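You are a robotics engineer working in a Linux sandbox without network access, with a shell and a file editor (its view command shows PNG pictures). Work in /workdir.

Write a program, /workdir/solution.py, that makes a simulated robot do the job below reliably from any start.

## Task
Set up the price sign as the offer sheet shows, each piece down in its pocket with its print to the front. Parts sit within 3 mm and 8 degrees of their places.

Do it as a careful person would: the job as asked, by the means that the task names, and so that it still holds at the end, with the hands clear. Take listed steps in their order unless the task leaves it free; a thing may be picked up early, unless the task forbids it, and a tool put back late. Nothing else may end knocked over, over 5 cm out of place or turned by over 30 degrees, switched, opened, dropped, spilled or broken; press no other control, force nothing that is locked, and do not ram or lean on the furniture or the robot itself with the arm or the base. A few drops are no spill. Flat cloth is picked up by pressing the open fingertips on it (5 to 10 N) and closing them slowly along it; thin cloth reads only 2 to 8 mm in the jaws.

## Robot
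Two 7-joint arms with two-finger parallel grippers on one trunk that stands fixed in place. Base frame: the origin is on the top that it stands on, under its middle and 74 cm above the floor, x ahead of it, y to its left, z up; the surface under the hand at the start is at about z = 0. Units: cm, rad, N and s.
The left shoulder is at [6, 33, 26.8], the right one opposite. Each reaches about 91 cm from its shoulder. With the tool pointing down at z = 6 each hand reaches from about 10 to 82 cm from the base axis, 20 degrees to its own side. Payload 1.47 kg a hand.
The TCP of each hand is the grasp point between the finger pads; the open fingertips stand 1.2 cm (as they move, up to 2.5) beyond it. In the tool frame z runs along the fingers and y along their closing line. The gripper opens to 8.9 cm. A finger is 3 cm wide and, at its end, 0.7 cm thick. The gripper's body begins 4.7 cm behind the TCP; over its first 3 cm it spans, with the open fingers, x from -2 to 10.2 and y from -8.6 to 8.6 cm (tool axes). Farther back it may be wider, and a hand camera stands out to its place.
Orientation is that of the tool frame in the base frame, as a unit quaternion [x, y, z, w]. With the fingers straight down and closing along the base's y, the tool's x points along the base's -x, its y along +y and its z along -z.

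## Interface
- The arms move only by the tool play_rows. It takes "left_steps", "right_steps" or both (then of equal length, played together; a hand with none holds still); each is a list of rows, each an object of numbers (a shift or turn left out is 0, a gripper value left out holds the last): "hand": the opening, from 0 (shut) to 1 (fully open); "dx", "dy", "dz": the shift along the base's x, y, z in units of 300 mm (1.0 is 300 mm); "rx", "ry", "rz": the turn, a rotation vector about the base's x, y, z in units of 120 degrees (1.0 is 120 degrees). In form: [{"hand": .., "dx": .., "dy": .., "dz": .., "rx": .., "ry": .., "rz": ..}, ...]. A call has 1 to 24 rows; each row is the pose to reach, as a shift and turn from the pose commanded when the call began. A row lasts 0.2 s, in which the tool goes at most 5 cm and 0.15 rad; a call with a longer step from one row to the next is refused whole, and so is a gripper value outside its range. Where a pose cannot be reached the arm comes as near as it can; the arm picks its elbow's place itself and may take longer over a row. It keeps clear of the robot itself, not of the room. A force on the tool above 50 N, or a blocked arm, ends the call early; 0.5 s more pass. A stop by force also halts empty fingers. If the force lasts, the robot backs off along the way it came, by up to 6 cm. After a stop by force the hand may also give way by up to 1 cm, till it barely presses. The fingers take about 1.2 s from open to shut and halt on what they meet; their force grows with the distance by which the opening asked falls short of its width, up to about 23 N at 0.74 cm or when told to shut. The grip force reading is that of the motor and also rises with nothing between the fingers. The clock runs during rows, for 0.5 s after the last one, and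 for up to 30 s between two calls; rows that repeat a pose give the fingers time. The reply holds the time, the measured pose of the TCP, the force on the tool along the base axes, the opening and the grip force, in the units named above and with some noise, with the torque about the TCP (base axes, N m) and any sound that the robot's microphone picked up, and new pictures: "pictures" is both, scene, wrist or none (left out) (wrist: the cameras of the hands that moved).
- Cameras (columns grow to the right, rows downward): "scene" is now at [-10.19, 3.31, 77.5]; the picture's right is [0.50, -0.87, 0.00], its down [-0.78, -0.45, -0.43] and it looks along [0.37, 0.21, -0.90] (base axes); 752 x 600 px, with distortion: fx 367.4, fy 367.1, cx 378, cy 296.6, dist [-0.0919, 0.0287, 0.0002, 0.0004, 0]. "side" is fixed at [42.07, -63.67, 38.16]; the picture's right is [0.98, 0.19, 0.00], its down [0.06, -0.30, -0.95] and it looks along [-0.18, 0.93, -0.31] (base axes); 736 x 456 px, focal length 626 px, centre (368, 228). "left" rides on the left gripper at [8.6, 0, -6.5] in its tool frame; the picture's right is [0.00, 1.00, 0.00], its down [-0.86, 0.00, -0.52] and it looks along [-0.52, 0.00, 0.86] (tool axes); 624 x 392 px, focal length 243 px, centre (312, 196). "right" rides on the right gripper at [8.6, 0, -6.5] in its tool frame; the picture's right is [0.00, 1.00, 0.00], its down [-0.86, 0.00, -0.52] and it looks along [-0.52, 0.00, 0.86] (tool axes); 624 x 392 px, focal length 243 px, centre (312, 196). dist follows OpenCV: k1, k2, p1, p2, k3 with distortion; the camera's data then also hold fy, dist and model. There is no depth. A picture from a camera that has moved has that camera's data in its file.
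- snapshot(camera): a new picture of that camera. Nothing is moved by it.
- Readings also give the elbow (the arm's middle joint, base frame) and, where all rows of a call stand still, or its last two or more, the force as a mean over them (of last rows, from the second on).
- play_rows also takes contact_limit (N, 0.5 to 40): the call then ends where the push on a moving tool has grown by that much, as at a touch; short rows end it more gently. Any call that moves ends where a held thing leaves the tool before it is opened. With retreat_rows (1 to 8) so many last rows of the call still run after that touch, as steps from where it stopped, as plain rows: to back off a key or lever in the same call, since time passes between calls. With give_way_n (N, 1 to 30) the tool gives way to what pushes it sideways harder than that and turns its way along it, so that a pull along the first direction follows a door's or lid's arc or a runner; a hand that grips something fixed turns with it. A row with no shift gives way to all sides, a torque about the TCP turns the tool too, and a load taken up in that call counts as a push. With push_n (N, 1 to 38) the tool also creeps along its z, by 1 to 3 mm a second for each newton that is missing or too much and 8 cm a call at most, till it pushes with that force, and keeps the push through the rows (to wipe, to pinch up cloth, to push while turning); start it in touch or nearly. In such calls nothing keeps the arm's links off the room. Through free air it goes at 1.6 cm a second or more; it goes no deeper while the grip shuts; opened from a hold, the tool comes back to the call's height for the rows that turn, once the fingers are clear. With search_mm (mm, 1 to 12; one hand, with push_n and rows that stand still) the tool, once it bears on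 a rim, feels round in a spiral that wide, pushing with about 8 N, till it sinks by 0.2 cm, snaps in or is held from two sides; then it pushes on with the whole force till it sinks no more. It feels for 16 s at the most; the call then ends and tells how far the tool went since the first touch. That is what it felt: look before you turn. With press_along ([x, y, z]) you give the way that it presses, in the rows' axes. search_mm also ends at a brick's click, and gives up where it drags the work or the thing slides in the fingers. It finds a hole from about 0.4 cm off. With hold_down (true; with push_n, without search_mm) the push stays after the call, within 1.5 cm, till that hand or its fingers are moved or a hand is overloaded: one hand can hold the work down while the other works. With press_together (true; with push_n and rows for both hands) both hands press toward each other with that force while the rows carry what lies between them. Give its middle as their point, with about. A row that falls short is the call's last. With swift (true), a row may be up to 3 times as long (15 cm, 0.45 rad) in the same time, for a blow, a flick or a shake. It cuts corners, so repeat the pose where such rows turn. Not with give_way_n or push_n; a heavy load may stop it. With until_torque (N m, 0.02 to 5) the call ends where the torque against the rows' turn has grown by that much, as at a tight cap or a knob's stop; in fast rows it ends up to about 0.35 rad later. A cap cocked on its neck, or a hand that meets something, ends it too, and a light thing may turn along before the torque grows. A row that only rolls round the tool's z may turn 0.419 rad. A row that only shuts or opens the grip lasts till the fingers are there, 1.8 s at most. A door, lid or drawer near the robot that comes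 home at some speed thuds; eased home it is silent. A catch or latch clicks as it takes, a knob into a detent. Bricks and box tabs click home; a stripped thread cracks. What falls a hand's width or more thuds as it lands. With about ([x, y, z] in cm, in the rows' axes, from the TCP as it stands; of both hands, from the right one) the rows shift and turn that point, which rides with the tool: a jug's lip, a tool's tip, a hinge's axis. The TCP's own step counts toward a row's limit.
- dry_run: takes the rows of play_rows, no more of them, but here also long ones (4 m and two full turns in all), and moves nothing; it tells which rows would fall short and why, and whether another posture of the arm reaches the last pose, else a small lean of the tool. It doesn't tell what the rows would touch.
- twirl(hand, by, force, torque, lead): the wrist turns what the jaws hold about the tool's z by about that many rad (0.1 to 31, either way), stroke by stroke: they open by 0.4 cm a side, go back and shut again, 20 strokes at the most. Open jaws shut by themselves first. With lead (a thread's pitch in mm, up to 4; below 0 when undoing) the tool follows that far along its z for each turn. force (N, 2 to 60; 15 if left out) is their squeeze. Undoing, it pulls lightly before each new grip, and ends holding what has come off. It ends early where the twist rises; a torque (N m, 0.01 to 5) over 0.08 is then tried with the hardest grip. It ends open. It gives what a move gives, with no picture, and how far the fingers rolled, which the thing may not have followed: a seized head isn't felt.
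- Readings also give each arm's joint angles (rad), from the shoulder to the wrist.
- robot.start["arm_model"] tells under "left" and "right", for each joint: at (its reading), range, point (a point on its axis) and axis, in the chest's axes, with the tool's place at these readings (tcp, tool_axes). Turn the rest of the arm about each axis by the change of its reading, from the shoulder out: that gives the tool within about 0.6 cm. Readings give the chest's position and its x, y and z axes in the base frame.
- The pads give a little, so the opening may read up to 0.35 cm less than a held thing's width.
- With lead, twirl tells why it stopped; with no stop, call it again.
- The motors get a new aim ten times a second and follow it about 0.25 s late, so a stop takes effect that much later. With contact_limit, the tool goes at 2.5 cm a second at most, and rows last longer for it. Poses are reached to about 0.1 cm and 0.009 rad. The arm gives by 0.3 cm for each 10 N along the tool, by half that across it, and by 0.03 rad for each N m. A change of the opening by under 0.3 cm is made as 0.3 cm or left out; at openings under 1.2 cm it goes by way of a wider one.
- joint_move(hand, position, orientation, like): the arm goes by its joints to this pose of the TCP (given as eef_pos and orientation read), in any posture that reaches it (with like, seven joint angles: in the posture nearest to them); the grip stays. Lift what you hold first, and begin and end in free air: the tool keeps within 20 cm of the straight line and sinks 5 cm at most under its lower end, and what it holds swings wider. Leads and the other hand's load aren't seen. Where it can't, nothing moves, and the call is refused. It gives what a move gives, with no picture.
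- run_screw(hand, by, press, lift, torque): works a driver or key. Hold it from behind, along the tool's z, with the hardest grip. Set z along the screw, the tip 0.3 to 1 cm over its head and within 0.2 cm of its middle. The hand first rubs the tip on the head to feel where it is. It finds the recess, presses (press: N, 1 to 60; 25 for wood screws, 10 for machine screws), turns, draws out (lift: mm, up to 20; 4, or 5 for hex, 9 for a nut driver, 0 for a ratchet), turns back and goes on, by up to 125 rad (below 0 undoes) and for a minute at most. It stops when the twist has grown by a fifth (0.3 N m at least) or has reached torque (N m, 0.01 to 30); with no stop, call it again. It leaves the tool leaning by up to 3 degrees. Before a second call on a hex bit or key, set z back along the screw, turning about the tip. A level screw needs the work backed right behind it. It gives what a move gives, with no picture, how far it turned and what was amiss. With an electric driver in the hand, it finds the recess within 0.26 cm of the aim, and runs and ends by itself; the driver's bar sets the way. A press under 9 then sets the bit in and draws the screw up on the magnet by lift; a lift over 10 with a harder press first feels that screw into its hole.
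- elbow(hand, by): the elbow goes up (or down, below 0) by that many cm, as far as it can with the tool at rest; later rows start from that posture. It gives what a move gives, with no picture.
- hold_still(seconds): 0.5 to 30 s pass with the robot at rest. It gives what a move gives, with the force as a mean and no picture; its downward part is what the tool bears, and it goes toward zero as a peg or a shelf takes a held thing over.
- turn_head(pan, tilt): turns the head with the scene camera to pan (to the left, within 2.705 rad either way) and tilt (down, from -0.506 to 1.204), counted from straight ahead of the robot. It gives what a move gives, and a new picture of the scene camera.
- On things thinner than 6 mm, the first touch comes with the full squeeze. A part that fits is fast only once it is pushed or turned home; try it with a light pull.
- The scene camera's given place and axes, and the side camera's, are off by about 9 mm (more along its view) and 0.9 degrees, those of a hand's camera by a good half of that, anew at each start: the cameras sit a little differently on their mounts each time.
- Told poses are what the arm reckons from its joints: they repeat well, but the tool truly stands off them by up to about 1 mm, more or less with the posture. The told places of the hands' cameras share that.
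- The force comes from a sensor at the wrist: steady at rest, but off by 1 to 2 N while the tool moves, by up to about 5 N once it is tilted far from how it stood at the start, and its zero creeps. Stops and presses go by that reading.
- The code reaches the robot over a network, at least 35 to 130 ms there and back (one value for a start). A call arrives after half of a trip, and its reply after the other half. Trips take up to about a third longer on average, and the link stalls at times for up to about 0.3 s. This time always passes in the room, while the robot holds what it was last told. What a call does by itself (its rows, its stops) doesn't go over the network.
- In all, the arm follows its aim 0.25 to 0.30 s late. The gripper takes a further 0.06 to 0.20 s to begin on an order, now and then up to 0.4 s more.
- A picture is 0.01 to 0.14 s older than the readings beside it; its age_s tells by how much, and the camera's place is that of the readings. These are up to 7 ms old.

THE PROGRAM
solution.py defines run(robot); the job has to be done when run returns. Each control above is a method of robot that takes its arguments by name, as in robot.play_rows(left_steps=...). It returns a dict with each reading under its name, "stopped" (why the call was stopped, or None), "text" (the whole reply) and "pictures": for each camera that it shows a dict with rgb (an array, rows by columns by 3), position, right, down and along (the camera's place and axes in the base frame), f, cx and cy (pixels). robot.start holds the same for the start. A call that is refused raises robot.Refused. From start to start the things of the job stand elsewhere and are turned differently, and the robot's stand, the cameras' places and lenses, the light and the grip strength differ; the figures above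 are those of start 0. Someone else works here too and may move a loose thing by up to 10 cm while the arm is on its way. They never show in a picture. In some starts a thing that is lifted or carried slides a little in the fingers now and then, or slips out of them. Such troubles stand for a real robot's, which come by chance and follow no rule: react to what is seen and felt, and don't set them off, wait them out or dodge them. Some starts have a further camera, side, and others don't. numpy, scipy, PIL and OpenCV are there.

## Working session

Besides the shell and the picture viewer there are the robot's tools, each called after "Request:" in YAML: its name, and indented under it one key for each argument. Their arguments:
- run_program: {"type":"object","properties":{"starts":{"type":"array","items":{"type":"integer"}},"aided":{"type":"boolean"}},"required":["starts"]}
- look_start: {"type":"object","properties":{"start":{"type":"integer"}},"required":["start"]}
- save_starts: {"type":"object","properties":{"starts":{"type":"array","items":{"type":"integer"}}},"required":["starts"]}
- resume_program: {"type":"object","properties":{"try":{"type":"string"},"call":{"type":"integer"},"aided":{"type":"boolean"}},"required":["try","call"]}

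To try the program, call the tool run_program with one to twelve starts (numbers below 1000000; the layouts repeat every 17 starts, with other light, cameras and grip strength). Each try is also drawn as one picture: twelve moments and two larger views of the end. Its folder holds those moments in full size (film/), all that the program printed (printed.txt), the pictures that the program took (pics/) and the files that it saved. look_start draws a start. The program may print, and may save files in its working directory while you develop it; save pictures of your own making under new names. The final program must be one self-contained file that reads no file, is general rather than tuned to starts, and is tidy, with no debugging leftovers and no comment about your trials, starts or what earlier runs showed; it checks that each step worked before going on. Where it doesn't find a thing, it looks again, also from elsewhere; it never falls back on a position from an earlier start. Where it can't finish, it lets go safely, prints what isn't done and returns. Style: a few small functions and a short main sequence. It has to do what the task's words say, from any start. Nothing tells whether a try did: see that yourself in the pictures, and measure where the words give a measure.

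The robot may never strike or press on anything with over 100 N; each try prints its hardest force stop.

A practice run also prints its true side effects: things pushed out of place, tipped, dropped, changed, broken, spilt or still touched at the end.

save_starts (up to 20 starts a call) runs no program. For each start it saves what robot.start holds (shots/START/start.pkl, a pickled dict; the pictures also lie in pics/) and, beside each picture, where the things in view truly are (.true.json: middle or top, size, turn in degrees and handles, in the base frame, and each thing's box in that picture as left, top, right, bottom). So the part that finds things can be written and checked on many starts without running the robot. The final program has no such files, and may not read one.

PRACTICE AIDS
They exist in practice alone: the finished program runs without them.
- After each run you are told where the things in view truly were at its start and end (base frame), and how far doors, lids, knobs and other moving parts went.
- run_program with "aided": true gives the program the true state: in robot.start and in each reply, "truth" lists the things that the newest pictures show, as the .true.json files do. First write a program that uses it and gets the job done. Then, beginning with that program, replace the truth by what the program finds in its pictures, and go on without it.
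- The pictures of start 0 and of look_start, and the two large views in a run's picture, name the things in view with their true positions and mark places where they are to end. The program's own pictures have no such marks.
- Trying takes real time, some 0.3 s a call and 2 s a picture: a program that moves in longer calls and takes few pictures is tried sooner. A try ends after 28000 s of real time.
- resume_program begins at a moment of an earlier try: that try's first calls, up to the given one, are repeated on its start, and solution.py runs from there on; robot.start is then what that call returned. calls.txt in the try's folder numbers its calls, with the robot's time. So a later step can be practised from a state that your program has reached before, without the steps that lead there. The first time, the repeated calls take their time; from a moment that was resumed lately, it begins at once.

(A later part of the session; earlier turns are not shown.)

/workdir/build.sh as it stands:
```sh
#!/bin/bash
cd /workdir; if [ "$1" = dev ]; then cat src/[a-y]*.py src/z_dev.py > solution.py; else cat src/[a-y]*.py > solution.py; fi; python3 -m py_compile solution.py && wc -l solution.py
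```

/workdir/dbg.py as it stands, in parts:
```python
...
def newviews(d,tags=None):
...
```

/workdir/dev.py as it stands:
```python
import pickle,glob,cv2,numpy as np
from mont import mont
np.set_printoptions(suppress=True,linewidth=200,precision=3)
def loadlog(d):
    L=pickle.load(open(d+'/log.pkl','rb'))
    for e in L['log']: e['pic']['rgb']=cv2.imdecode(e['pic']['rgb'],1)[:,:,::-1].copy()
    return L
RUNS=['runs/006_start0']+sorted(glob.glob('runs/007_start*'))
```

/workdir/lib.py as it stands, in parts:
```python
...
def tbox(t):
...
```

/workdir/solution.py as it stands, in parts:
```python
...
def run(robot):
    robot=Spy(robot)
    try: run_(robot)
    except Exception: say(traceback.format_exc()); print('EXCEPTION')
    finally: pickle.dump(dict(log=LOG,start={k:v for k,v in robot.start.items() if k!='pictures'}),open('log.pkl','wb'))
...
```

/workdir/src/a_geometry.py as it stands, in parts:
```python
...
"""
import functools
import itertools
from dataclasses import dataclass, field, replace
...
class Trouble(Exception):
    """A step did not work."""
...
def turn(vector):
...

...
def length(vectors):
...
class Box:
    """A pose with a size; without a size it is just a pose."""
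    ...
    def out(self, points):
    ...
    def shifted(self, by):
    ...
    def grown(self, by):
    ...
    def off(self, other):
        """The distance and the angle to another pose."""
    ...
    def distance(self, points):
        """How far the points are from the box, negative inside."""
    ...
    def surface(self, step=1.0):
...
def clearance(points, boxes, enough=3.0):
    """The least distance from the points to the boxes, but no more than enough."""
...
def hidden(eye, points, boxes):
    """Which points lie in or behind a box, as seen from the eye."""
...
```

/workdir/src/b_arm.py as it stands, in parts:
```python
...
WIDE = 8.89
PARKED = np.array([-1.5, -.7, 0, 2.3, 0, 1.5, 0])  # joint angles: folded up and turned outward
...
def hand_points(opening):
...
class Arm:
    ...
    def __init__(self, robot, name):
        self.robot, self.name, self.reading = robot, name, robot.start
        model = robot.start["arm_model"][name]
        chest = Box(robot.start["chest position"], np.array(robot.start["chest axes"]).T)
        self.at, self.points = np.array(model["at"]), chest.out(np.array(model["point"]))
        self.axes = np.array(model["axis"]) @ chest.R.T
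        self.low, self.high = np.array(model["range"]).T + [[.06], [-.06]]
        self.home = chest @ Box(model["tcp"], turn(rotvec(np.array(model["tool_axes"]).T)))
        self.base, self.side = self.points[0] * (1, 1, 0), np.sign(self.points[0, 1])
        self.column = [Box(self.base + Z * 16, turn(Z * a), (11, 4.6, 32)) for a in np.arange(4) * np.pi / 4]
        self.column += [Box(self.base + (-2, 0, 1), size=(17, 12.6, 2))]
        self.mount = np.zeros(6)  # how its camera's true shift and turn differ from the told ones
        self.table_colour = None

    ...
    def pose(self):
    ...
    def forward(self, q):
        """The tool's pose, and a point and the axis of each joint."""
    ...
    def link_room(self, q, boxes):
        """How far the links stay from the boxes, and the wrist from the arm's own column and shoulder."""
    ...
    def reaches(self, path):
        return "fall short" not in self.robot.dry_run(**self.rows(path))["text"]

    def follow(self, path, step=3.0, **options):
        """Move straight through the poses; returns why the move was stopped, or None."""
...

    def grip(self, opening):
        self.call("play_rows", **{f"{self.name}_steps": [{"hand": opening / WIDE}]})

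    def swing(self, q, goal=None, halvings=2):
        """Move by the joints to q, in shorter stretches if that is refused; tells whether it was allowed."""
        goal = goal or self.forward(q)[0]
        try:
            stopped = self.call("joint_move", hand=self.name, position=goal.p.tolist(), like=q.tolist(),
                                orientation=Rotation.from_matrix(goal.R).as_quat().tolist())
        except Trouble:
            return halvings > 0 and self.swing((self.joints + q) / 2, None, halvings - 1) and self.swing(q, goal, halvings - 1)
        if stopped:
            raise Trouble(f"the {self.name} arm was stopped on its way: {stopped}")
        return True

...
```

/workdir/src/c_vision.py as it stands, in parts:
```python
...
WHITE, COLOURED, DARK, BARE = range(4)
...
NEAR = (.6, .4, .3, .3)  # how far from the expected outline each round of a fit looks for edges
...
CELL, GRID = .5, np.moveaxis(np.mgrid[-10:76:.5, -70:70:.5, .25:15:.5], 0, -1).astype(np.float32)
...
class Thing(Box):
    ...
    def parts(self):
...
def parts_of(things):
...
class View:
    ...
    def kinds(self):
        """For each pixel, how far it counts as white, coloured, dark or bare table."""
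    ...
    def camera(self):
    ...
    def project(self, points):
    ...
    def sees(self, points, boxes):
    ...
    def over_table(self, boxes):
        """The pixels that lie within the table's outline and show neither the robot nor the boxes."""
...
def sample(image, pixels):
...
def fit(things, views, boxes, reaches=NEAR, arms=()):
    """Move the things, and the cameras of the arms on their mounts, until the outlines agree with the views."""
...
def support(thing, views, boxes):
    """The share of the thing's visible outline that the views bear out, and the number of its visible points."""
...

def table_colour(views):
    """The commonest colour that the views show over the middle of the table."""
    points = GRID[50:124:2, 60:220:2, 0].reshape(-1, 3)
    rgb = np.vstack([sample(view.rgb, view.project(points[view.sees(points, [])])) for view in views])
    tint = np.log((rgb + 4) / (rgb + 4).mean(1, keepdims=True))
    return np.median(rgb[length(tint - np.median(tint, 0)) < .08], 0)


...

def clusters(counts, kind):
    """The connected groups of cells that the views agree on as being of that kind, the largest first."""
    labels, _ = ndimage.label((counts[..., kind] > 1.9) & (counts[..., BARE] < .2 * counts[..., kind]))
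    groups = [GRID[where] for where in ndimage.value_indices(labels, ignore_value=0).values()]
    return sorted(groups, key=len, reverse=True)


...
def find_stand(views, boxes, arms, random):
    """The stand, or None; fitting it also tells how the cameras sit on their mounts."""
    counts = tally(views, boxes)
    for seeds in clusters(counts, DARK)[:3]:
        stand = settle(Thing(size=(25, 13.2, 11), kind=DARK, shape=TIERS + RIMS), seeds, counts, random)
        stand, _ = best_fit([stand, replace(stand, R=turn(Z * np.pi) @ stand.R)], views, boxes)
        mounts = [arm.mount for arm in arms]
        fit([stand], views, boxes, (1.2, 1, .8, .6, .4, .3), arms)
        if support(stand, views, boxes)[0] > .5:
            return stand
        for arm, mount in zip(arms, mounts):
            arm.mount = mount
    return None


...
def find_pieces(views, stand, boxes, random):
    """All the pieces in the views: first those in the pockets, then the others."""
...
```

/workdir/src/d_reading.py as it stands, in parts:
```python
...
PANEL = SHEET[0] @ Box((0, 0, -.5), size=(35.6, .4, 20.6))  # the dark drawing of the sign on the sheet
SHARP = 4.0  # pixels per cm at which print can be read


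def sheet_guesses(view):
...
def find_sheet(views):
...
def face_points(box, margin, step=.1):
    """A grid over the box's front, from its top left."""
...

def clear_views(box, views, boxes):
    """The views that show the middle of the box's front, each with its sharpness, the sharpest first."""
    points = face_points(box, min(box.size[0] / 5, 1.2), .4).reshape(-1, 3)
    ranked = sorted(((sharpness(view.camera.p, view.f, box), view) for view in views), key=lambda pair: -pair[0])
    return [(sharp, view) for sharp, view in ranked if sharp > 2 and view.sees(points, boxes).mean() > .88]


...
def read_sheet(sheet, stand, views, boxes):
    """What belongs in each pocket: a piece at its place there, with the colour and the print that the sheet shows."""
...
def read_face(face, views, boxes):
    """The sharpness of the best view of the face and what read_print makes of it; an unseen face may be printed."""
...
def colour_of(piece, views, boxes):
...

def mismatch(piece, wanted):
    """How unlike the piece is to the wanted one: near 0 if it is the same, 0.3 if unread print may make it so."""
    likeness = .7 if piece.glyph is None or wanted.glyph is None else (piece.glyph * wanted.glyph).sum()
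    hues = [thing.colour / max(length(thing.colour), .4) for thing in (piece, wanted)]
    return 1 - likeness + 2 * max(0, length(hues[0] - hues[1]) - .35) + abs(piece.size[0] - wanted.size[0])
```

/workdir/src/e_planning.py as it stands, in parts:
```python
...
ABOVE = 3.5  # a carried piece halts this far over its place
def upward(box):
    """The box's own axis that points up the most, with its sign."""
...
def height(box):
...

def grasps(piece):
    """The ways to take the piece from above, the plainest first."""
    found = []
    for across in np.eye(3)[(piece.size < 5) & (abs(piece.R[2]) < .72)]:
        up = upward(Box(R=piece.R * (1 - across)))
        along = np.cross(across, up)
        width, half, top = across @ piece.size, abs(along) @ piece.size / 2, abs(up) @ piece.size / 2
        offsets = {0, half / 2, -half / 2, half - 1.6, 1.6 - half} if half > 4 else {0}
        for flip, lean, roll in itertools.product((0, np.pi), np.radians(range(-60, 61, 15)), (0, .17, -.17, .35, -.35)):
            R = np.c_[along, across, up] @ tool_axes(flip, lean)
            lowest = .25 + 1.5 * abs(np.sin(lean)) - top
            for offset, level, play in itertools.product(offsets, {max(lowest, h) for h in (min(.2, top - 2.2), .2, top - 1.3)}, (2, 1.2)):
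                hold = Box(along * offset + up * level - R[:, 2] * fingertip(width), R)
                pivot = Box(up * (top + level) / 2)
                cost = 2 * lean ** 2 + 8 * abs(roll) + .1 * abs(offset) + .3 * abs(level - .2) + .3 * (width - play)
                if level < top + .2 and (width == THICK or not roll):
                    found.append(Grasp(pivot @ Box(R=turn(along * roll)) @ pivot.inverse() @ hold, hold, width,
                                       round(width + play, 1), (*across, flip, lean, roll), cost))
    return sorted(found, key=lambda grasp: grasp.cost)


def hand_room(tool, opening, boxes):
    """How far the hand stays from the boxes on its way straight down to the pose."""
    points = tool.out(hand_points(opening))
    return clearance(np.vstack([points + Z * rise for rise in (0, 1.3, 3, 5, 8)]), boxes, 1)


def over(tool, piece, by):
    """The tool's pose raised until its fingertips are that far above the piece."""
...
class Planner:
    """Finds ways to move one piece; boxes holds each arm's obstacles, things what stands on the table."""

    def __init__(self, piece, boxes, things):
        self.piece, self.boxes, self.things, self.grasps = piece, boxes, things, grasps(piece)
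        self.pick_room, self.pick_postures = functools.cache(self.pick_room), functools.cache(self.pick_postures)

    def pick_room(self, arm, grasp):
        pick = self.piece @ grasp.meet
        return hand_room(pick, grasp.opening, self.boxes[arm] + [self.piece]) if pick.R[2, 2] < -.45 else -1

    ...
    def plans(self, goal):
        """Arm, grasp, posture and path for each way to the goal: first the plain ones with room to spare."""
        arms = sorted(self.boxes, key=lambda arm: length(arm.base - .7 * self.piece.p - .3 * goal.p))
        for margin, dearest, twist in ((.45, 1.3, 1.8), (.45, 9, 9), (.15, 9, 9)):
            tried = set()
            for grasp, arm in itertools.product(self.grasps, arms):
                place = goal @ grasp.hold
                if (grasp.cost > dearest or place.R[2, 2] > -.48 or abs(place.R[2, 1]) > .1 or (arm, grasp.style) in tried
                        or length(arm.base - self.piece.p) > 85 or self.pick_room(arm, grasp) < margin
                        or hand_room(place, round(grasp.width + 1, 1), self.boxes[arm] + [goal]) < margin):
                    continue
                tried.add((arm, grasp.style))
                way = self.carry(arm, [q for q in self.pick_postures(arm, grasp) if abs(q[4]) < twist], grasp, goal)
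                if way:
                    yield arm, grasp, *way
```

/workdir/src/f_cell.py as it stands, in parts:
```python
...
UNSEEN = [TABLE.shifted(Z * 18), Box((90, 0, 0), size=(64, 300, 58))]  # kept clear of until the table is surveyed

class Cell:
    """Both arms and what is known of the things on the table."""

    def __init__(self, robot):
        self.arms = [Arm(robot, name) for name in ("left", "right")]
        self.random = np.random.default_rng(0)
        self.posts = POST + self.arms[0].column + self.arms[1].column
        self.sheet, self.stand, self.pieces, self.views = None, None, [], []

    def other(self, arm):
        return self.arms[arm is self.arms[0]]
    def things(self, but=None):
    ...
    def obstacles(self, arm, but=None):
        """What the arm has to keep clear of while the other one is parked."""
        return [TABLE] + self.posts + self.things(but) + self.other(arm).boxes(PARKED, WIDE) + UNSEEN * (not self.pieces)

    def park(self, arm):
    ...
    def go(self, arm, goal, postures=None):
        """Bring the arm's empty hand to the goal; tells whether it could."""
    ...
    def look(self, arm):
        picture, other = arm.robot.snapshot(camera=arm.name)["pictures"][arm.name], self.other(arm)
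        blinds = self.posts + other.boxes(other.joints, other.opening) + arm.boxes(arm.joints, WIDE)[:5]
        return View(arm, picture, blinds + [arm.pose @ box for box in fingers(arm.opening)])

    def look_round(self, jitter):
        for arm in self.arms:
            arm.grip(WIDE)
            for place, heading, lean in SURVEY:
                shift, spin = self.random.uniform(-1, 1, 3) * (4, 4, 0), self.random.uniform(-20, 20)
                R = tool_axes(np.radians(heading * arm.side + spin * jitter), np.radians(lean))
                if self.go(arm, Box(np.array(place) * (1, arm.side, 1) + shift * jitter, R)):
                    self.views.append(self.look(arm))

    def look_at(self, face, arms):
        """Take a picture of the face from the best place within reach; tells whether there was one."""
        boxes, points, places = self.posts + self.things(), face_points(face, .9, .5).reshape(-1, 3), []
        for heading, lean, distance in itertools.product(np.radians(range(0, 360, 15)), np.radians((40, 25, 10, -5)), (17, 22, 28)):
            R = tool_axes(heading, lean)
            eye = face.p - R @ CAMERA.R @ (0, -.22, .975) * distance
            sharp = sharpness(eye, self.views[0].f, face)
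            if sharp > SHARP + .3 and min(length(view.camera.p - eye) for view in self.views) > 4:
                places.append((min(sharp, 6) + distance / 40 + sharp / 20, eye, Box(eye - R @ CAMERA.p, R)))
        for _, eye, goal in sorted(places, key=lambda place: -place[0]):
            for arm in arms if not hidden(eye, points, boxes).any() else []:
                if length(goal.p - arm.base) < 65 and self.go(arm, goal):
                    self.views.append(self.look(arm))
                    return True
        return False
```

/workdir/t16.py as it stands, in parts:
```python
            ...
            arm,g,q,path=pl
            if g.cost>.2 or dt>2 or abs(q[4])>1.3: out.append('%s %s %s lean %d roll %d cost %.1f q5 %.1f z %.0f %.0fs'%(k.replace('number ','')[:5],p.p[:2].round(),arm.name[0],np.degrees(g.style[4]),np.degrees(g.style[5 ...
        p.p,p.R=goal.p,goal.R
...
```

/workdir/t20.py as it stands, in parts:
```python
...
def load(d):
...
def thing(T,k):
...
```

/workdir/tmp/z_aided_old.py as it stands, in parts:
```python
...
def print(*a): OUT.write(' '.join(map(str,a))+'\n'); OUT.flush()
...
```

View /workdir/tmp/a.png

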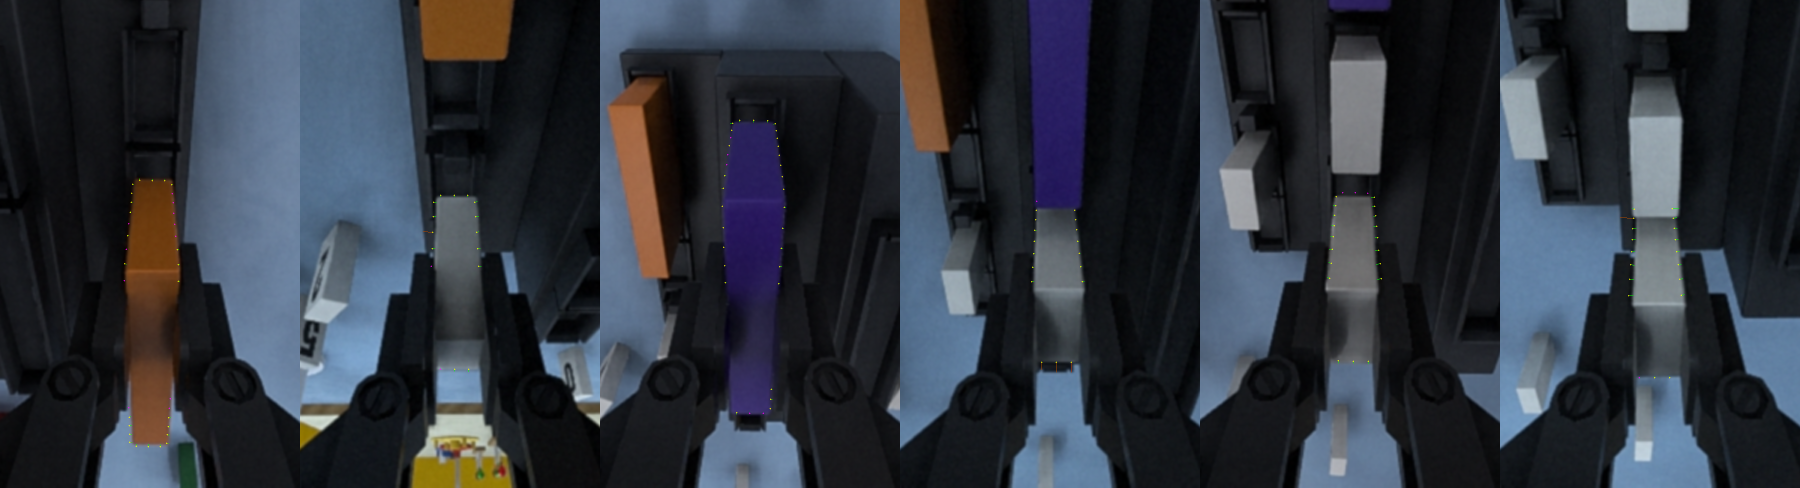

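```bash
cd /workdir && cat > t22.py <<'E'
from t20 import *
def bare_share(thing, view, boxes):
    points = np.vstack([box.grown(-.4).surface(max(.7,box.size.max()/12)) for box in thing.parts()])
    points = points[view.sees(points, boxes)]
    return sample(view.kinds[..., BARE], view.project(points)).sum()/(len(points)+10)
for d in sys.argv[1:]:
    c,S,views=load(d); o=[]; o2=[]; sup=[]
    for v in views:
        tag,_,k=v.e['tag'].partition(' ')
        if tag not in('hover','held','placed'): continue
        t=thing(v.T,k); others=[thing(v.T,n) for n in v.T if n!=k and v.T[n]['size'][2]==4.8]; B=c.stand.parts()+c.sheet.parts()+others
        al=[c.stand,t]+others
        sh=[(bare_share(x,v,parts_of(y for y in al if y is not x)),length(x.p-v.camera.p)) for x in al]
        o2.append(max(sh))
        if tag=='held':
            e=[]
            for dz in(0,.5,1.2):
                p=replace(t,p=t.p+Z*dz,freedom=np.diag([0,0,1,0,0,0])); fit([p],[v],B,(1.2,.8,.5,.3)); e.append(p.p[2]-t.p[2])
            o.append(np.round(e,2).tolist()); sup.append(support(c.stand,[v],others+[t])[0])
    print(d,'slide err',*o,'\n  bare',np.array(sorted(o2)[::-1][:4]).ravel(),'stand',np.round(min(sup),2))
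E
(OMP_NUM_THREADS=1 timeout 550 python3 t22.py runs/006_start0 runs/007_start5 runs/007_start3 runs/007_start7 > tmp/o1.txt &  OMP_NUM_THREADS=1 timeout 550 python3 t22.py runs/007_start1 runs/007_start2 runs/007_start4 runs/007_start8 > tmp/o2.txt; wait); cat tmp/o1.txt tmp/o2.txt | tr -d ','
```

```text
runs/006_start0 slide err [0.08 0.08 0.09] [-0.09 -0.08 1.19] [0.06 0.06 0.06] [-0.12 -0.12 1.2] [0.0 0.01 0.0] [-0.06 -0.06 -0.06] [-0.1 -0.1 1.2] [0.12 0.12 0.13] 
  bare [ 0.102 20.5    0.039 24.981  0.008 32.89   0.006 26.914] stand 0.44
runs/007_start5 slide err [-0.08 -0.08 -0.08] [0.07 0.07 1.53] [0.11 0.11 0.12] [0.33 0.33 0.33] [0.08 0.08 0.09] [-0.02 -0.02 1.2] 
  bare [ 0.172 49.643  0.004 33.303  0.002 24.863  0.002 51.122] stand 0.54
runs/007_start3 slide err [-0.06 -0.06 1.2] [0.03 0.03 0.76] [-0.18 0.45 0.8] [-0.01 -0.01 -0.01] [-0.06 -0.06 1.26] [-0.14 -0.14 1.2] [0.08 0.08 0.14] [-0.03 -0.04 -0.03] 
  bare [ 0.209 43.958  0.114 43.96   0.087 15.307  0.03  12.869] stand 0.52
runs/007_start7 slide err [0.12 0.11 0.12] [-0.04 -0.04 -0.04] [0.12 0.11 1.61] [-0.0 -0.0 -0.0] [-0.0 -0.0 -0.0] [-0.15 0.31 1.0] [-0.08 -0.08 1.26] [-0.08 -0.08 1.75] 
  bare [ 0.193 54.078  0.171 23.192  0.169 43.622  0.069 25.497] stand 0.56
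runs/007_start1 slide err [-0.16 -0.16 1.2] [0.07 0.05 0.06] [-0.05 -0.05 -0.05] [-0.02 -0.02 -0.02] [0.03 0.03 1.19] [0.01 0.01 0.02] 
  bare [ 0.428 43.74   0.319 41.015  0.003 17.263  0.002 47.621] stand 0.72
runs/007_start2 slide err [-0.12 0.3 0.3] [0.06 0.06 0.06] [-0.02 -0.01 1.2] [0.29 0.29 1.54] [0.01 0.23 0.22] [0.2 0.2 0.86] [-0.05 0.32 0.33] 
  bare [ 0.525 42.301  0.263 26.595  0.158 40.049  0.038 25.34 ] stand 0.47
runs/007_start4 slide err [-0.13 -0.13 -0.13] [0.11 0.11 1.17] [-0.21 0.56 1.25] [-0.18 -0.22 1.2] [-0.1 -0.1 -0.09] [-0.52 -0.52 1.15] [0.04 0.08 0.06] [-0.82 -0.8 -0.81] 
  bare [ 0.401 39.094  0.274 42.745  0.013 26.694  0.008 21.555] stand 0.62
runs/007_start8 slide err [-0.03 -0.03 -0.03] [-0.01 -0.01 0.78] [0.01 0.01 1.59] [-0.23 0.66 0.66] [0.04 0.04 0.04] [0.21 0.21 0.21] [-0.24 -0.24 1.36] [-0.61 1.02 1.05] 
  bare [ 0.404 39.734  0.15  23.389  0.117 38.113  0.114 35.172] stand 0.38
```

```bash
cd /workdir && python3 - <<'E'
import re
def sub(f,a,b):
    s=open(f).read(); assert s.count(a)==1,(f,a,s.count(a)); open(f,'w').write(s.replace(a,b))
sub('src/a_geometry.py','import functools\n','import collections\nimport functools\n')
sub('src/b_arm.py','''    def grip(self, opening):''','''    def move(self, path, step=3.0, **options):
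        stopped = self.follow(path, step, **options)
        if stopped:
            raise Trouble(f"the {self.name} arm was stopped: {stopped}")

    def grip(self, opening):''')
sub('src/b_arm.py','''raise Trouble(f"the {self.name} arm was stopped on its way: {stopped}")''','''raise Trouble(f"the {self.name} arm was stopped: {stopped}")''')
sub('src/c_vision.py','''def table_colour(views):''','''def is_gone(piece, view, boxes):
    """Whether the view shows bare table where the piece should be."""
    points = piece.grown(-.4).surface(.7)
    points = points[view.sees(points, boxes) & (length(points - view.camera.p) < 32)]
    return sample(view.kinds[..., BARE], view.project(points)).sum() > .6 * (len(points) + 10)


def table_colour(views):''')
sub('src/c_vision.py','''def clusters(counts, kind):''','''def find_table(views):
    """The table's top as a flat box, as far as the grid reaches."""
    points = GRID[::2, ::2, 0]
    counts = sum(sample(view.kinds[..., BARE] * view.over_table([]), view.project(points)) for view in views)
    low, high = np.percentile(points[counts > 1.5], (1, 99), 0)
    return Box((low + high) / 2, size=high - low)


def clusters(counts, kind):''')
sub('src/c_vision.py','''"""The stand, or None; fitting''','''"""The stand; fitting''')
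sub('src/c_vision.py','''            arm.mount = mount
    return None''','''            arm.mount = mount
    raise Trouble("the stand is not to be seen")''')
sub('src/d_reading.py','''    points = face_points(box, min(box.size[0] / 5, 1.2), .4).reshape(-1, 3)
    ranked''','''    points = face_points(box, min(box.size[0] / 5, 1.2), .4).reshape(-1, 3)
    points = points[(points[:, 2] > box.p[2] - .9) | (np.min([other.distance(points) for other in boxes], 0) > .5)]
    ranked''')
sub('src/d_reading.py','''def mismatch(piece, wanted):''','''def mismatch(piece, wanted):''')
open('src/d_reading.py','a').write('''

def match(wanted, pieces):
    """For each wanted piece, the one among the pieces that is like it, or None."""
    costs = np.array([[mismatch(piece, other) + min(length(piece.p - other.p), 20) / 1000 for piece in pieces] for other in wanted])
    costs = costs.reshape(len(wanted), len(pieces)).clip(None, UNLIKE)
    pairs = {row: pieces[column] for row, column in zip(*linear_sum_assignment(costs)) if costs[row, column] < UNLIKE}
    return [pairs.get(row) for row in range(len(wanted))]
''')
sub('src/d_reading.py','''SHARP = 4.0  # pixels per cm at which print can be read
''','''SHARP = 4.0  # pixels per cm at which print can be read
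UNLIKE = .36  # the mismatch from which on two pieces are not the same
''')
sub('src/e_planning.py','''    def __init__(self, piece, boxes, things):
        self.piece, self.boxes, self.things, self.grasps = piece, boxes, things, grasps(piece)
''','''    def __init__(self, piece, grasps, boxes, things):
        self.piece, self.grasps, self.boxes, self.things = piece, grasps, boxes, things
''')
sub('src/e_planning.py','''def grasps(piece):
    """The ways to take the piece from above, the plainest first."""''','''def grasps_of(piece):
    """The ways to take the piece from above."""''')
sub('src/e_planning.py','''    return sorted(found, key=lambda grasp: grasp.cost)''','''    return found''')
sub('src/e_planning.py','''def hand_room(tool, opening, boxes):
    """How far the hand stays from the boxes on its way straight down to the pose."""
    points = tool.out(hand_points(opening))
    return clearance(np.vstack([points + Z * rise for rise in (0, 1.3, 3, 5, 8)]), boxes, 1)
''','''def hand_room(tool, grasp, opening, piece, boxes):
    """How far the open hand stays from the piece and the boxes on its way down to the pose, and the shut one from the boxes."""
    opened, shut = (tool.out(hand_points(width)) for width in (opening, grasp.width))
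    room = clearance(np.vstack([opened + Z * rise for rise in (0, 1.3, 3, 5, 8)]), boxes + [piece], 1)
    return room if room < 0 else min(room, clearance(np.vstack([shut, shut + Z * 1.5]), boxes, 1) + .1)
''')
sub('src/e_planning.py','''hand_room(pick, grasp.opening, self.boxes[arm] + [self.piece])''','''hand_room(pick, grasp, grasp.opening, self.piece, self.boxes[arm])''')
sub('src/e_planning.py','''hand_room(place, round(grasp.width + 1, 1), self.boxes[arm] + [goal])''','''hand_room(place, grasp, round(grasp.width + 1, 1), goal, self.boxes[arm])''')
sub('src/f_cell.py','''        self.sheet, self.stand, self.pieces, self.views = None, None, [], []
''','''        self.table, self.sheet, self.stand, self.pieces, self.views = None, None, None, [], []
        self.fences = UNSEEN
''')
sub('src/f_cell.py','''self.other(arm).boxes(PARKED, WIDE) + UNSEEN * (not self.pieces)''','''self.other(arm).boxes(PARKED, WIDE) + self.fences''')
sub('src/f_cell.py','''    def look_round(self, jitter):
        for arm in self.arms:
            arm.grip(WIDE)
''','''    def look_round(self, jitter):
        """Take new pictures all round with both hands; with jitter, from somewhat different places."""
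        self.views = []
        for arm in self.arms:
            arm.grip(WIDE)
''')
sub('src/f_cell.py','''                    self.views.append(self.look(arm))

    def look_at(self, face, arms):
        """Take a picture of the face from the best place within reach; tells whether there was one."""
''','''                    self.views.append(self.look(arm))
            views = [view for view in self.views if view.arm is arm]
            if len(views) < 3:
                raise Trouble(f"the {arm.name} hand cannot get a view of the table")
            arm.table_colour = table_colour(views)

    def look_at(self, face):
        """Take a picture of the face from the best place within reach, if there is one."""
        arms = sorted(self.arms, key=lambda arm: length(arm.base - face.p))
''')
sub('src/f_cell.py','''        boxes, points, places = self.posts + self.things(), face_points(face, .9, .5).reshape(-1, 3), []
''','''        boxes, points, places = self.posts + self.things(), print_points(face, self.things()), []
''')
sub('src/f_cell.py','''                    self.views.append(self.look(arm))
                    return True
        return False
''','''                    self.views.append(self.look(arm))
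                    return

    def read(self, piece):
        """Read the piece's colour and print, and turn its axes so that the print is in front and the right way up."""
        boxes = self.things(piece)
        piece.colour = colour_of(piece, self.views, boxes)
        faces = [replace(piece, R=piece.R @ turn(Z * angle)) for angle in (0, np.pi)]
        for face in sorted(faces, key=lambda face: -read_face(face, self.views, boxes)[1]):
            if read_face(face, self.views, boxes)[0] < SHARP:
                self.look_at(face, boxes)
            sharp, contrast, glyph, rise = read_face(face, self.views, boxes)
            if sharp > SHARP - 1 and contrast > .3 and glyph is not None:
                piece.R, piece.glyph = (face.R, glyph) if rise > 0 else (face.R @ turn(Y * np.pi), glyph[::-1, ::-1])
                return

    def survey(self, jitter):
        """Find and read everything anew; gives what the sheet wants in each pocket."""
        self.look_round(jitter)
        sheet = find_sheet(self.views)
        stand = find_stand(self.views, sheet.parts(), self.arms, self.random)
        self.pieces = find_pieces(self.views, stand, sheet.parts() + self.posts, self.random)
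        self.table, self.sheet, self.stand = find_table(self.views), sheet, stand
        self.fences = fences(self.table)
        for piece in self.pieces:
            self.read(piece)
        fit([stand, *self.pieces], self.views, sheet.parts(), NEAR[1:], self.arms)
        return read_sheet(sheet, stand, self.views, parts_of([stand, *self.pieces]))

    def confirm(self, arm, thing):
        """Take a picture and make sure that the thing is where it should be and that no piece near it is gone."""
        view = self.look(arm)
        share, count = support(thing, [view], self.things(thing))
        if count > 8 and share < (.2 if thing is self.stand else .45):
            raise Trouble(f"{'the stand' if thing is self.stand else 'a piece'} is not where it should be")
        if any(is_gone(piece, view, self.things(piece)) for piece in self.pieces):
            raise Trouble("a piece has been moved")
        return view
''')
sub('src/f_cell.py','''    def look_at(self, face):
        """Take a picture of the face from the best place within reach, if there is one."""
''','''    def look_at(self, face, boxes):
        """Take a picture of the face from the best place within reach that the boxes leave a view from, if there is one."""
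''')
sub('src/f_cell.py','''        boxes, points, places = self.posts + self.things(), print_points(face, self.things()), []
''','''        points, places = print_points(face, boxes), []
''')
sub('src/f_cell.py','''if not hidden(eye, points, boxes).any() else []''','''if hidden(eye, points, self.posts + boxes).mean() < .05 else []''')
sub('src/d_reading.py','''def clear_views(box, views, boxes):
    """The views that show the middle of the box's front, each with its sharpness, the sharpest first."""
    points = face_points(box, min(box.size[0] / 5, 1.2), .4).reshape(-1, 3)
    points = points[(points[:, 2] > box.p[2] - .9) | (np.min([other.distance(points) for other in boxes], 0) > .5)]
''','''def print_points(box, boxes):
    """Points over the middle of the box's front, without those behind a pocket's rim."""
    points = face_points(box, min(box.size[0] / 5, 1.2), .4).reshape(-1, 3)
    return points[(points[:, 2] > box.p[2] - .8) | (np.min([other.distance(points) for other in boxes], 0) > .5)]


def clear_views(box, views, boxes):
    """The views that show the middle of the box's front, each with its sharpness, the sharpest first."""
    points = print_points(box, boxes)
''')
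sub('src/f_cell.py','''

class Cell:''','''

def fences(table):
    """Boxes for what may stand behind the table and beside it."""
    beside = [Box(table.p + Y * side * (table.size[1] / 2 + 64), size=(300, 100, 56)) for side in (-1, 1)]
    return beside + [Box(table.p + X * (table.size[0] / 2 + 54), size=(100, 300, 300))]


class Cell:''')
E
cat > src/g_work.py <<'E'


# ---------------------------------------------------------------- moving a piece

def take(cell, arm, piece, grasp):
    """Look at the piece from close by, come down over it and grip it."""
    arm.grip(grasp.opening)
    arm.move([over(piece @ grasp.meet, piece, 2.3)])
    view, surveyed = cell.look(arm), replace(piece)
    fit([piece], cell.views + [view], cell.things(piece))
    cell.confirm(view, piece)
    if piece.off(surveyed)[0] > .7:
        raise Trouble("a piece has been shifted")
    pick = piece @ grasp.meet
    arm.move([over(pick, piece, 1), pick], 1, contact_limit=6)
    arm.grip(0)
    if not holds(arm, grasp):
        arm.grip(grasp.opening)
        raise Trouble("the fingers did not close on the piece")


def holds(arm, grasp):
    return abs(arm.opening - grasp.width) < .4


def lower(arm, place, force):
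    """Come down to the pose until the held piece bears with that force; tells how far above the pose it ends."""
    arm.follow([place.shifted(Z * 2), place.shifted(Z * -.1)], .3, contact_limit=force)
    return arm.pose.p[2] - place.p[2]


def insert(cell, arm, place):
    """Set the held piece into its pocket, feeling for the pocket if it meets the rim."""
    cell.confirm(cell.look(arm), cell.stand)
    if lower(arm, place, 8) > .5:
        arm.follow([arm.pose], push_n=10, search_mm=4, press_along=[0, 0, -1])
    if arm.pose.p[2] - place.p[2] > .5:
        raise Trouble("a piece does not go down into its pocket")


def carry(cell, arm, piece, grasp, path, goal):
    """Carry the held piece along the path and set it down at the goal, or else back where it was."""
    pick, place = arm.pose, goal @ grasp.hold
    try:
        arm.move(path)
        piece.p, piece.R = goal.p + Z * ABOVE, goal.R
        if cell.stand.distance(goal.p * (1, 1, 0)) < 0:
            insert(cell, arm, place)
        elif lower(arm, place, 3) > 2:
            raise Trouble("something is in the way on the table")
        piece.p = goal.p
    except Trouble:
        if holds(arm, grasp):
            reached = np.argmin([sum(arm.pose.off(pose)) for pose in path])
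            arm.move(path[reached::-1])
            lower(arm, pick, 3)
        raise


def transfer(cell, piece, goals, variety):
    """Move the piece to the first of the goals that there is a way to; gives that goal, or None."""
    grasps = sorted(grasps_of(piece), key=lambda grasp: grasp.cost + cell.random.uniform(0, variety))
    planner = Planner(piece, grasps, {arm: cell.obstacles(arm, piece) for arm in cell.arms}, cell.things(piece))
    for goal in goals:
        for arm, grasp, q, path in itertools.islice(planner.plans(goal), 6):
            pick, place = piece @ grasp.meet, goal @ grasp.hold
            if cell.go(arm, over(pick, piece, 8), [q]) and arm.reaches([pick, *path, place]):
                try:
                    take(cell, arm, piece, grasp)
                    carry(cell, arm, piece, grasp, path, goal)
                finally:
                    arm.grip(max(arm.opening, grasp.width + 1))
                    arm.move([over(arm.pose, piece, 2.3)])
                    view = cell.look(arm)
                    arm.move([arm.pose.shifted(Z * 6)])
                cell.confirm(view, piece)
                return goal
    return None
E
```

```text
(no output)
```

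```bash
cd /workdir && cat > src/g_work.py <<'E'


# ---------------------------------------------------------------- moving a piece

def holds(arm, grasp):
    return abs(arm.opening - grasp.width) < .4


def take(cell, arm, piece, grasp):
    """Look at the piece from close by, come down over it and grip it."""
    arm.grip(grasp.opening)
    arm.move([over(piece @ grasp.meet, piece, 2.3)])
    view, surveyed = cell.look(arm), replace(piece)
    fit([piece], cell.views + [view], cell.things(piece))
    cell.confirm(view, piece)
    if piece.off(surveyed)[0] > .7:
        raise Trouble("a piece has been shifted")
    pick = piece @ grasp.meet
    arm.move([over(pick, piece, 1), pick], 1, contact_limit=6)
    arm.grip(0)
    if not holds(arm, grasp):
        arm.grip(grasp.opening)
        raise Trouble("the fingers did not close on the piece")


def lower(arm, place):
    """Come down to the pose, or until the held piece bears on something."""
    arm.follow([place.shifted(Z * 2), place.shifted(Z * -.1)], .3, contact_limit=7)


def set_down(cell, arm, place, in_pocket):
    """Set the held piece on the table or into its pocket, feeling for the pocket if it meets the rim."""
    if in_pocket:
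        cell.confirm(cell.look(arm), cell.stand)
    lower(arm, place)
    if in_pocket and arm.pose.p[2] > place.p[2] + SHORT:
        arm.follow([arm.pose], push_n=10, search_mm=4, press_along=[0, 0, -1])
    if arm.pose.p[2] > place.p[2] + SHORT:
        raise Trouble("a piece does not go all the way down")


def carry(cell, arm, piece, grasp, path, goal):
    """Carry the held piece along the path and set it down at the goal, or else back where it was."""
    pick, origin = arm.pose, replace(piece)
    try:
        arm.move(path)
        piece.p, piece.R = goal.p + Z * ABOVE, goal.R
        set_down(cell, arm, goal @ grasp.hold, cell.stand.distance(goal.p * (1, 1, 0)) < 0)
        piece.p = goal.p
    except Trouble:
        piece.p, piece.R = origin.p, origin.R
        if holds(arm, grasp):
            reached = np.argmin([sum(arm.pose.off(pose)) for pose in path])
            arm.follow(path[reached::-1])
            lower(arm, pick)
        raise


def transfer(cell, piece, goals, variety):
    """Move the piece to the first of the goals that there is a way to; gives that goal, or None."""
    grasps = sorted(grasps_of(piece), key=lambda grasp: grasp.cost + cell.random.uniform(0, variety))
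    planner = Planner(piece, grasps, {arm: cell.obstacles(arm, piece) for arm in cell.arms}, cell.things(piece))
    for goal in goals:
        for arm, grasp, q, path in itertools.islice(planner.plans(goal), 6):
            pick, place = piece @ grasp.meet, goal @ grasp.hold
            if cell.go(arm, over(pick, piece, 8), [q]) and arm.reaches([pick, *path, place]):
                try:
                    take(cell, arm, piece, grasp)
                    carry(cell, arm, piece, grasp, path, goal)
                finally:
                    arm.grip(max(arm.opening, grasp.width + 1))
                    arm.move([arm.pose.shifted(Z * (height(piece) + 5))])
                cell.confirm(cell.look(arm), piece)
                return goal
    return None


def stopovers(cell, piece):
    """Poses on free parts of the table where the piece is upright or, if it lies flat or upside down, on end."""
    up, spots = upward(piece), np.mgrid[22:44:7, -56:57:7, :1].reshape(3, -1).T
    rolls = [0] * bool(piece.glyph is not None or not up[1]) + [-np.pi / 2, np.pi / 2] * bool(up[1] or up[2] < 0)
    room = np.min([box.distance(spots) for box in cell.things(piece) + cell.posts], 0) - piece.size[0] / 2
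    spots = spots[(room > 5) & (abs(spots - cell.table.p) < cell.table.size / 2 - 15)[:, 1]]
    nearest = sorted(spots, key=lambda spot: length(spot - piece.p) + length(spot - cell.stand.p) / 2)[:4]
    for roll, spot, yaw in itertools.product(rolls, nearest, np.radians((0, 90, -90, 180))):
        pose = Box(spot, turn(Z * yaw) @ cell.stand.R @ turn(Y * roll), piece.size)
        yield pose.shifted(Z * height(pose) / 2)


def bring(cell, piece, goal, variety):
    """Move the piece to the goal, or else set it or what is in its way aside; tells whether it got there."""
    others = sorted((other for other in cell.pieces if other is not piece), key=lambda other: clearance(other.surface(), [piece], 9))
    in_the_way = [other for other in others if clearance(other.surface(), [goal]) < .2]
    if not in_the_way and piece.glyph is not None and transfer(cell, piece, [goal], variety):
        return True
    for mover in in_the_way or [piece, *others[:2]]:
        stopover = transfer(cell, mover, stopovers(cell, mover), variety)
        if stopover:
            cell.stopovers.append(stopover)
            return False
    raise Trouble("there is no way to take a piece")


# ---------------------------------------------------------------- the job

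SURVEYS, TRIES = 30, 9  # the most in all, and the most for each piece


def is_seated(piece, pocket):
    if piece is None or piece.glyph is None:
        return False
    distance, angle = piece.off(pocket)
    return distance < .3 and angle < np.radians(8)


def is_upset(cell, piece, home):
    """Whether a spare piece has been knocked over, spun round or set aside; one that someone else has moved is left alone."""
    distance, angle = piece.off(home)
    spun = distance < 3 and angle > np.radians(25) and piece.glyph is not None and home.glyph is not None
    return spun or upward(piece)[2] < 1 or any(length(piece.p - stopover.p) < 2 for stopover in cell.stopovers)


def open_jobs(cell, wanted):
    """The piece and its goal for each thing still to do: the pockets from the lowest row up, then the spare pieces."""
    cell.homes = cell.homes or [replace(piece) for piece in cell.pieces]
    chosen = match(wanted, cell.pieces)
    spares = match(cell.homes, [piece for piece in cell.pieces if piece not in chosen])
    jobs = {f"filling pocket {number} from the lower left": (piece, pocket)
            for number, (piece, pocket) in enumerate(zip(chosen, wanted), 1) if not is_seated(piece, pocket)}
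    return jobs | {f"putting back the spare piece at {home.p[:2].round()}": (piece, home)
                   for piece, home in zip(spares, cell.homes) if piece and is_upset(cell, piece, home)}


def work(cell, jobs, tries):
    """Do the jobs in turn until one of them calls for a new survey."""
    for name, (piece, goal) in jobs.items():
        if tries[name] < TRIES:
            tries[name] += 1
            if piece is None:
                raise Trouble(f"no piece is to be seen for {name}")
            if not bring(cell, piece, goal, variety=.1 * (tries[name] - 1)):
                return


def run(robot):
    cell, tries, jobs = Cell(robot), collections.Counter(), {"surveying the table": None}
    for survey in range(SURVEYS):
        try:
            jobs = open_jobs(cell, cell.survey(jitter=survey > 0))
            if all(tries[name] >= TRIES for name in jobs):
                break
            work(cell, jobs, tries)
        except Trouble as trouble:
            print(f"Looking again, as {trouble}.")
    for arm in cell.arms:
        with contextlib.suppress(Trouble):
            cell.park(arm)
    print(f"Not done: {'; '.join(jobs)}." if jobs else "The sign is set up.")
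E
python3 - <<'E'
def sub(f,a,b):
    s=open(f).read(); assert s.count(a)==1,(f,a,s.count(a)); open(f,'w').write(s.replace(a,b))
sub('/workdir/src/a_geometry.py','import collections\n','import collections\nimport contextlib\n')
sub('/workdir/src/g_work.py','''def holds(arm, grasp):''','''SHORT = .5  # a piece that comes to bear farther above its place than this is not down


def holds(arm, grasp):''')
sub('/workdir/src/f_cell.py','''    def confirm(self, arm, thing):
        """Take a picture and make sure that the thing is where it should be and that no piece near it is gone."""
        view = self.look(arm)
''','''    def confirm(self, view, thing):
        """Make sure that the view shows the thing where it should be, and no piece near it gone."""
''')
sub('/workdir/src/f_cell.py','''            raise Trouble("a piece has been moved")
        return view
''','''            raise Trouble("a piece has been moved")
''')
sub('/workdir/src/f_cell.py','''        self.fences = UNSEEN
''','''        self.fences = UNSEEN
        self.homes, self.stopovers = [], []  # where the pieces stood at first, and where pieces have been set aside
''')
sub('/workdir/src/f_cell.py','''        faces = [replace(piece, R=piece.R @ turn(Z * angle)) for angle in (0, np.pi)]
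''','''        piece.R = piece.R @ turn(Y * np.pi * (piece.R[2, 2] < 0))
        faces = [replace(piece, R=piece.R @ turn(Z * angle)) for angle in (0, np.pi)]
''')
E
cat > src/z_dev.py <<'E'

# ---- dev harness
import pickle,time,traceback,sys,builtins
LOG=[]; OUT=open('out.txt','w'); TRUTH={}; NOW=[0]; SURV=[0]
def say(*a): OUT.write(' '.join(map(str,a))+'\n'); OUT.flush()
def print(*a): say('>>',*a); builtins.print(*a)
np.set_printoptions(suppress=True,linewidth=200,precision=2)
class Spy:
    def __init__(s,robot): s.robot=robot; s.start=robot.start; s.Refused=robot.Refused; s.n=0
    def __getattr__(s,k):
        f=getattr(s.robot,k)
        def g(**kw):
            s.n+=1
            try: r=f(**kw)
            except s.robot.Refused as e:
                say('   REFUSED',k,np.array(kw.get('position',0)),np.array(kw.get('like',0)),str(e)[:150]); raise
            for t in r.get('truth') or []: TRUTH[t['name']]=t
            NOW[0]=r.get('t',NOW[0])
            if r.get('stopped'): say('   STOPPED',k,'call',s.n,'t',NOW[0],r['stopped'][:90])
            if 'search_mm' in kw: say('   SEARCH',r['text'][:400].replace('\n',' '))
            if k=='dry_run' and 'fall short' in r['text']: say('   SHORT',r['text'][:200].replace('\n',' '))
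            if k=='snapshot': s.last=r
            return r
        return g
def dump(b): return None if b is None else dict(p=b.p,R=b.R,size=b.size,kind=b.kind,free=b.freedom,glyph=b.glyph,colour=b.colour)
_look=Cell.look
def look(self,arm):
    v=_look(self,arm); r=arm.robot.last; pic=dict(r['pictures'][arm.name]); pic['rgb']=cv2.imencode('.png',pic['rgb'][:,:,::-1])[1]
    LOG.append(dict(tag=sys._getframe(1).f_code.co_name,survey=SURV[0],arm=arm.name,pic=pic,tool=(arm.pose.p,arm.pose.R),w=arm.opening,q=arm.joints,oq=self.other(arm).joints,truth=r.get('truth'),t=arm.reading['t'],mount=arm.mount.copy(),blinds=[(b.p,b.R,b.size) for b in v.blinds],
      pieces=[dump(p) for p in self.pieces],stand=dump(self.stand),sheet=dump(self.sheet)))
    return v
Cell.look=look
def nameof(p):
    ks=[k for k in TRUTH if TRUTH[k]['size'][2]<6 or 'plate' in k or 'block' in k or 'header' in k]
    if not ks: return str(p.p[:2].round()),0
    k=min(ks,key=lambda k:length(TRUTH[k]['centre']-p.p)); return k.replace('number ','').split()[0],length(TRUTH[k]['centre']-p.p)
_survey=Cell.survey
def survey(self,jitter):
    SURV[0]+=1; t0=time.process_time(); say('SURVEY',SURV[0],'call',self.arms[0].robot.n,'t',NOW[0]); W=_survey(self,jitter)
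    ch=match(W,self.pieces); odd=[]
    for p in self.pieces:
        k,e=nameof(p); i=ch.index(p) if p in ch else None
        if e>.2 or p.glyph is None or upward(p)[2]<1 or (i is not None and mismatch(p,W[i])>.15) or (i is not None and .2<p.off(W[i])[0]<3) or (i is not None and p.off(W[i])[0]<3 and p.off(W[i])[1]>.09):
            odd.append('%s err %.2f up %s%s%s'%(k,e,upward(p).astype(int),' UNREAD'*(p.glyph is None),'' if i is None else ' ->%d mis %.2f off %.2f %.0fdeg'%(i+1,mismatch(p,W[i]),p.off(W[i])[0],np.degrees(p.off(W[i])[1]))))
    say('  views',len(self.views),'pieces',len(self.pieces),'cpu %.0f'%(time.process_time()-t0),'call',self.arms[0].robot.n,'chosen',' '.join(nameof(p)[0] if p else 'NONE' for p in ch) if TRUTH else sum(p is not None for p in ch),'|',' | '.join(odd))
    return W
Cell.survey=survey
_carry=carry
def carry(cell,arm,piece,grasp,path,goal):
    say(' carry',nameof(piece)[0],arm.name[0],'up',upward(piece).astype(int),'>',upward(goal).astype(int),goal.p.round(1),'w',grasp.width,'lean %d roll %d'%tuple(np.degrees(grasp.style[4:])),'cost %.1f'%grasp.cost,'call',arm.robot.n,'t',NOW[0])
    _carry(cell,arm,piece,grasp,path,goal); r=arm.pose.p-(goal@grasp.hold).p
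    if abs(r).max()>.15: say('   residual',r,arm.read('force'))
_run=run
def run(robot):
    robot=Spy(robot)
    try: _run(robot)
    except Exception: say(traceback.format_exc()); print('EXCEPTION')
    finally: say('END t',NOW[0],'cpu',round(time.process_time())); pickle.dump(dict(log=LOG,start={k:v for k,v in robot.start.items() if k!='pictures'}),open('log.pkl','wb'))
E
./build.sh dev && cat > t23.py <<'E'
from dbg import *
for d in ['runs/008_start0','runs/008_start5','runs/008_start8']:
    c,views,T,L=newviews(d); S=[v for v in views if v.e['tag']=='look_round']
    t=find_table(S); print(t.p-t.size/2,t.p+t.size/2,tbox(T['price sign stand']).p)
    for a in c.arms:
        F=fences(t); print(a.forward(PARKED)[0].p,a.link_room(PARKED,F),clearance(a.forward(PARKED)[0].out(hand_points(WIDE)),F,30))
E
OMP_NUM_THREADS=1 timeout 200 python3 t23.py
```

```text
1215 solution.py
[ -7.   -49.     0.25] [74.   69.    0.25] [32.  20.3  0. ]
[ 7.964 61.124 34.99 ] 2.4000000000000004 17.546049134557677
[  8.021 -61.173  34.999] 2.4000000000000004 5.627423796994584
[ -7.   -63.     0.25] [74.   68.    0.25] [32.   5.3  0. ]
[ 7.965 61.16  35.011] 2.4000000000000004 16.93516397006035
[  8.013 -61.128  35.011] 2.4000000000000004 14.589266826408108
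[ -6.   -69.15   0.25] [74.   49.    0.25] [ 32.  -19.7   0. ]
[ 7.961 61.168 35.022] 2.4000000000000004 5.649727550926407
[  8.013 -61.128  35.023] 2.4000000000000004 17.666175687997733
```

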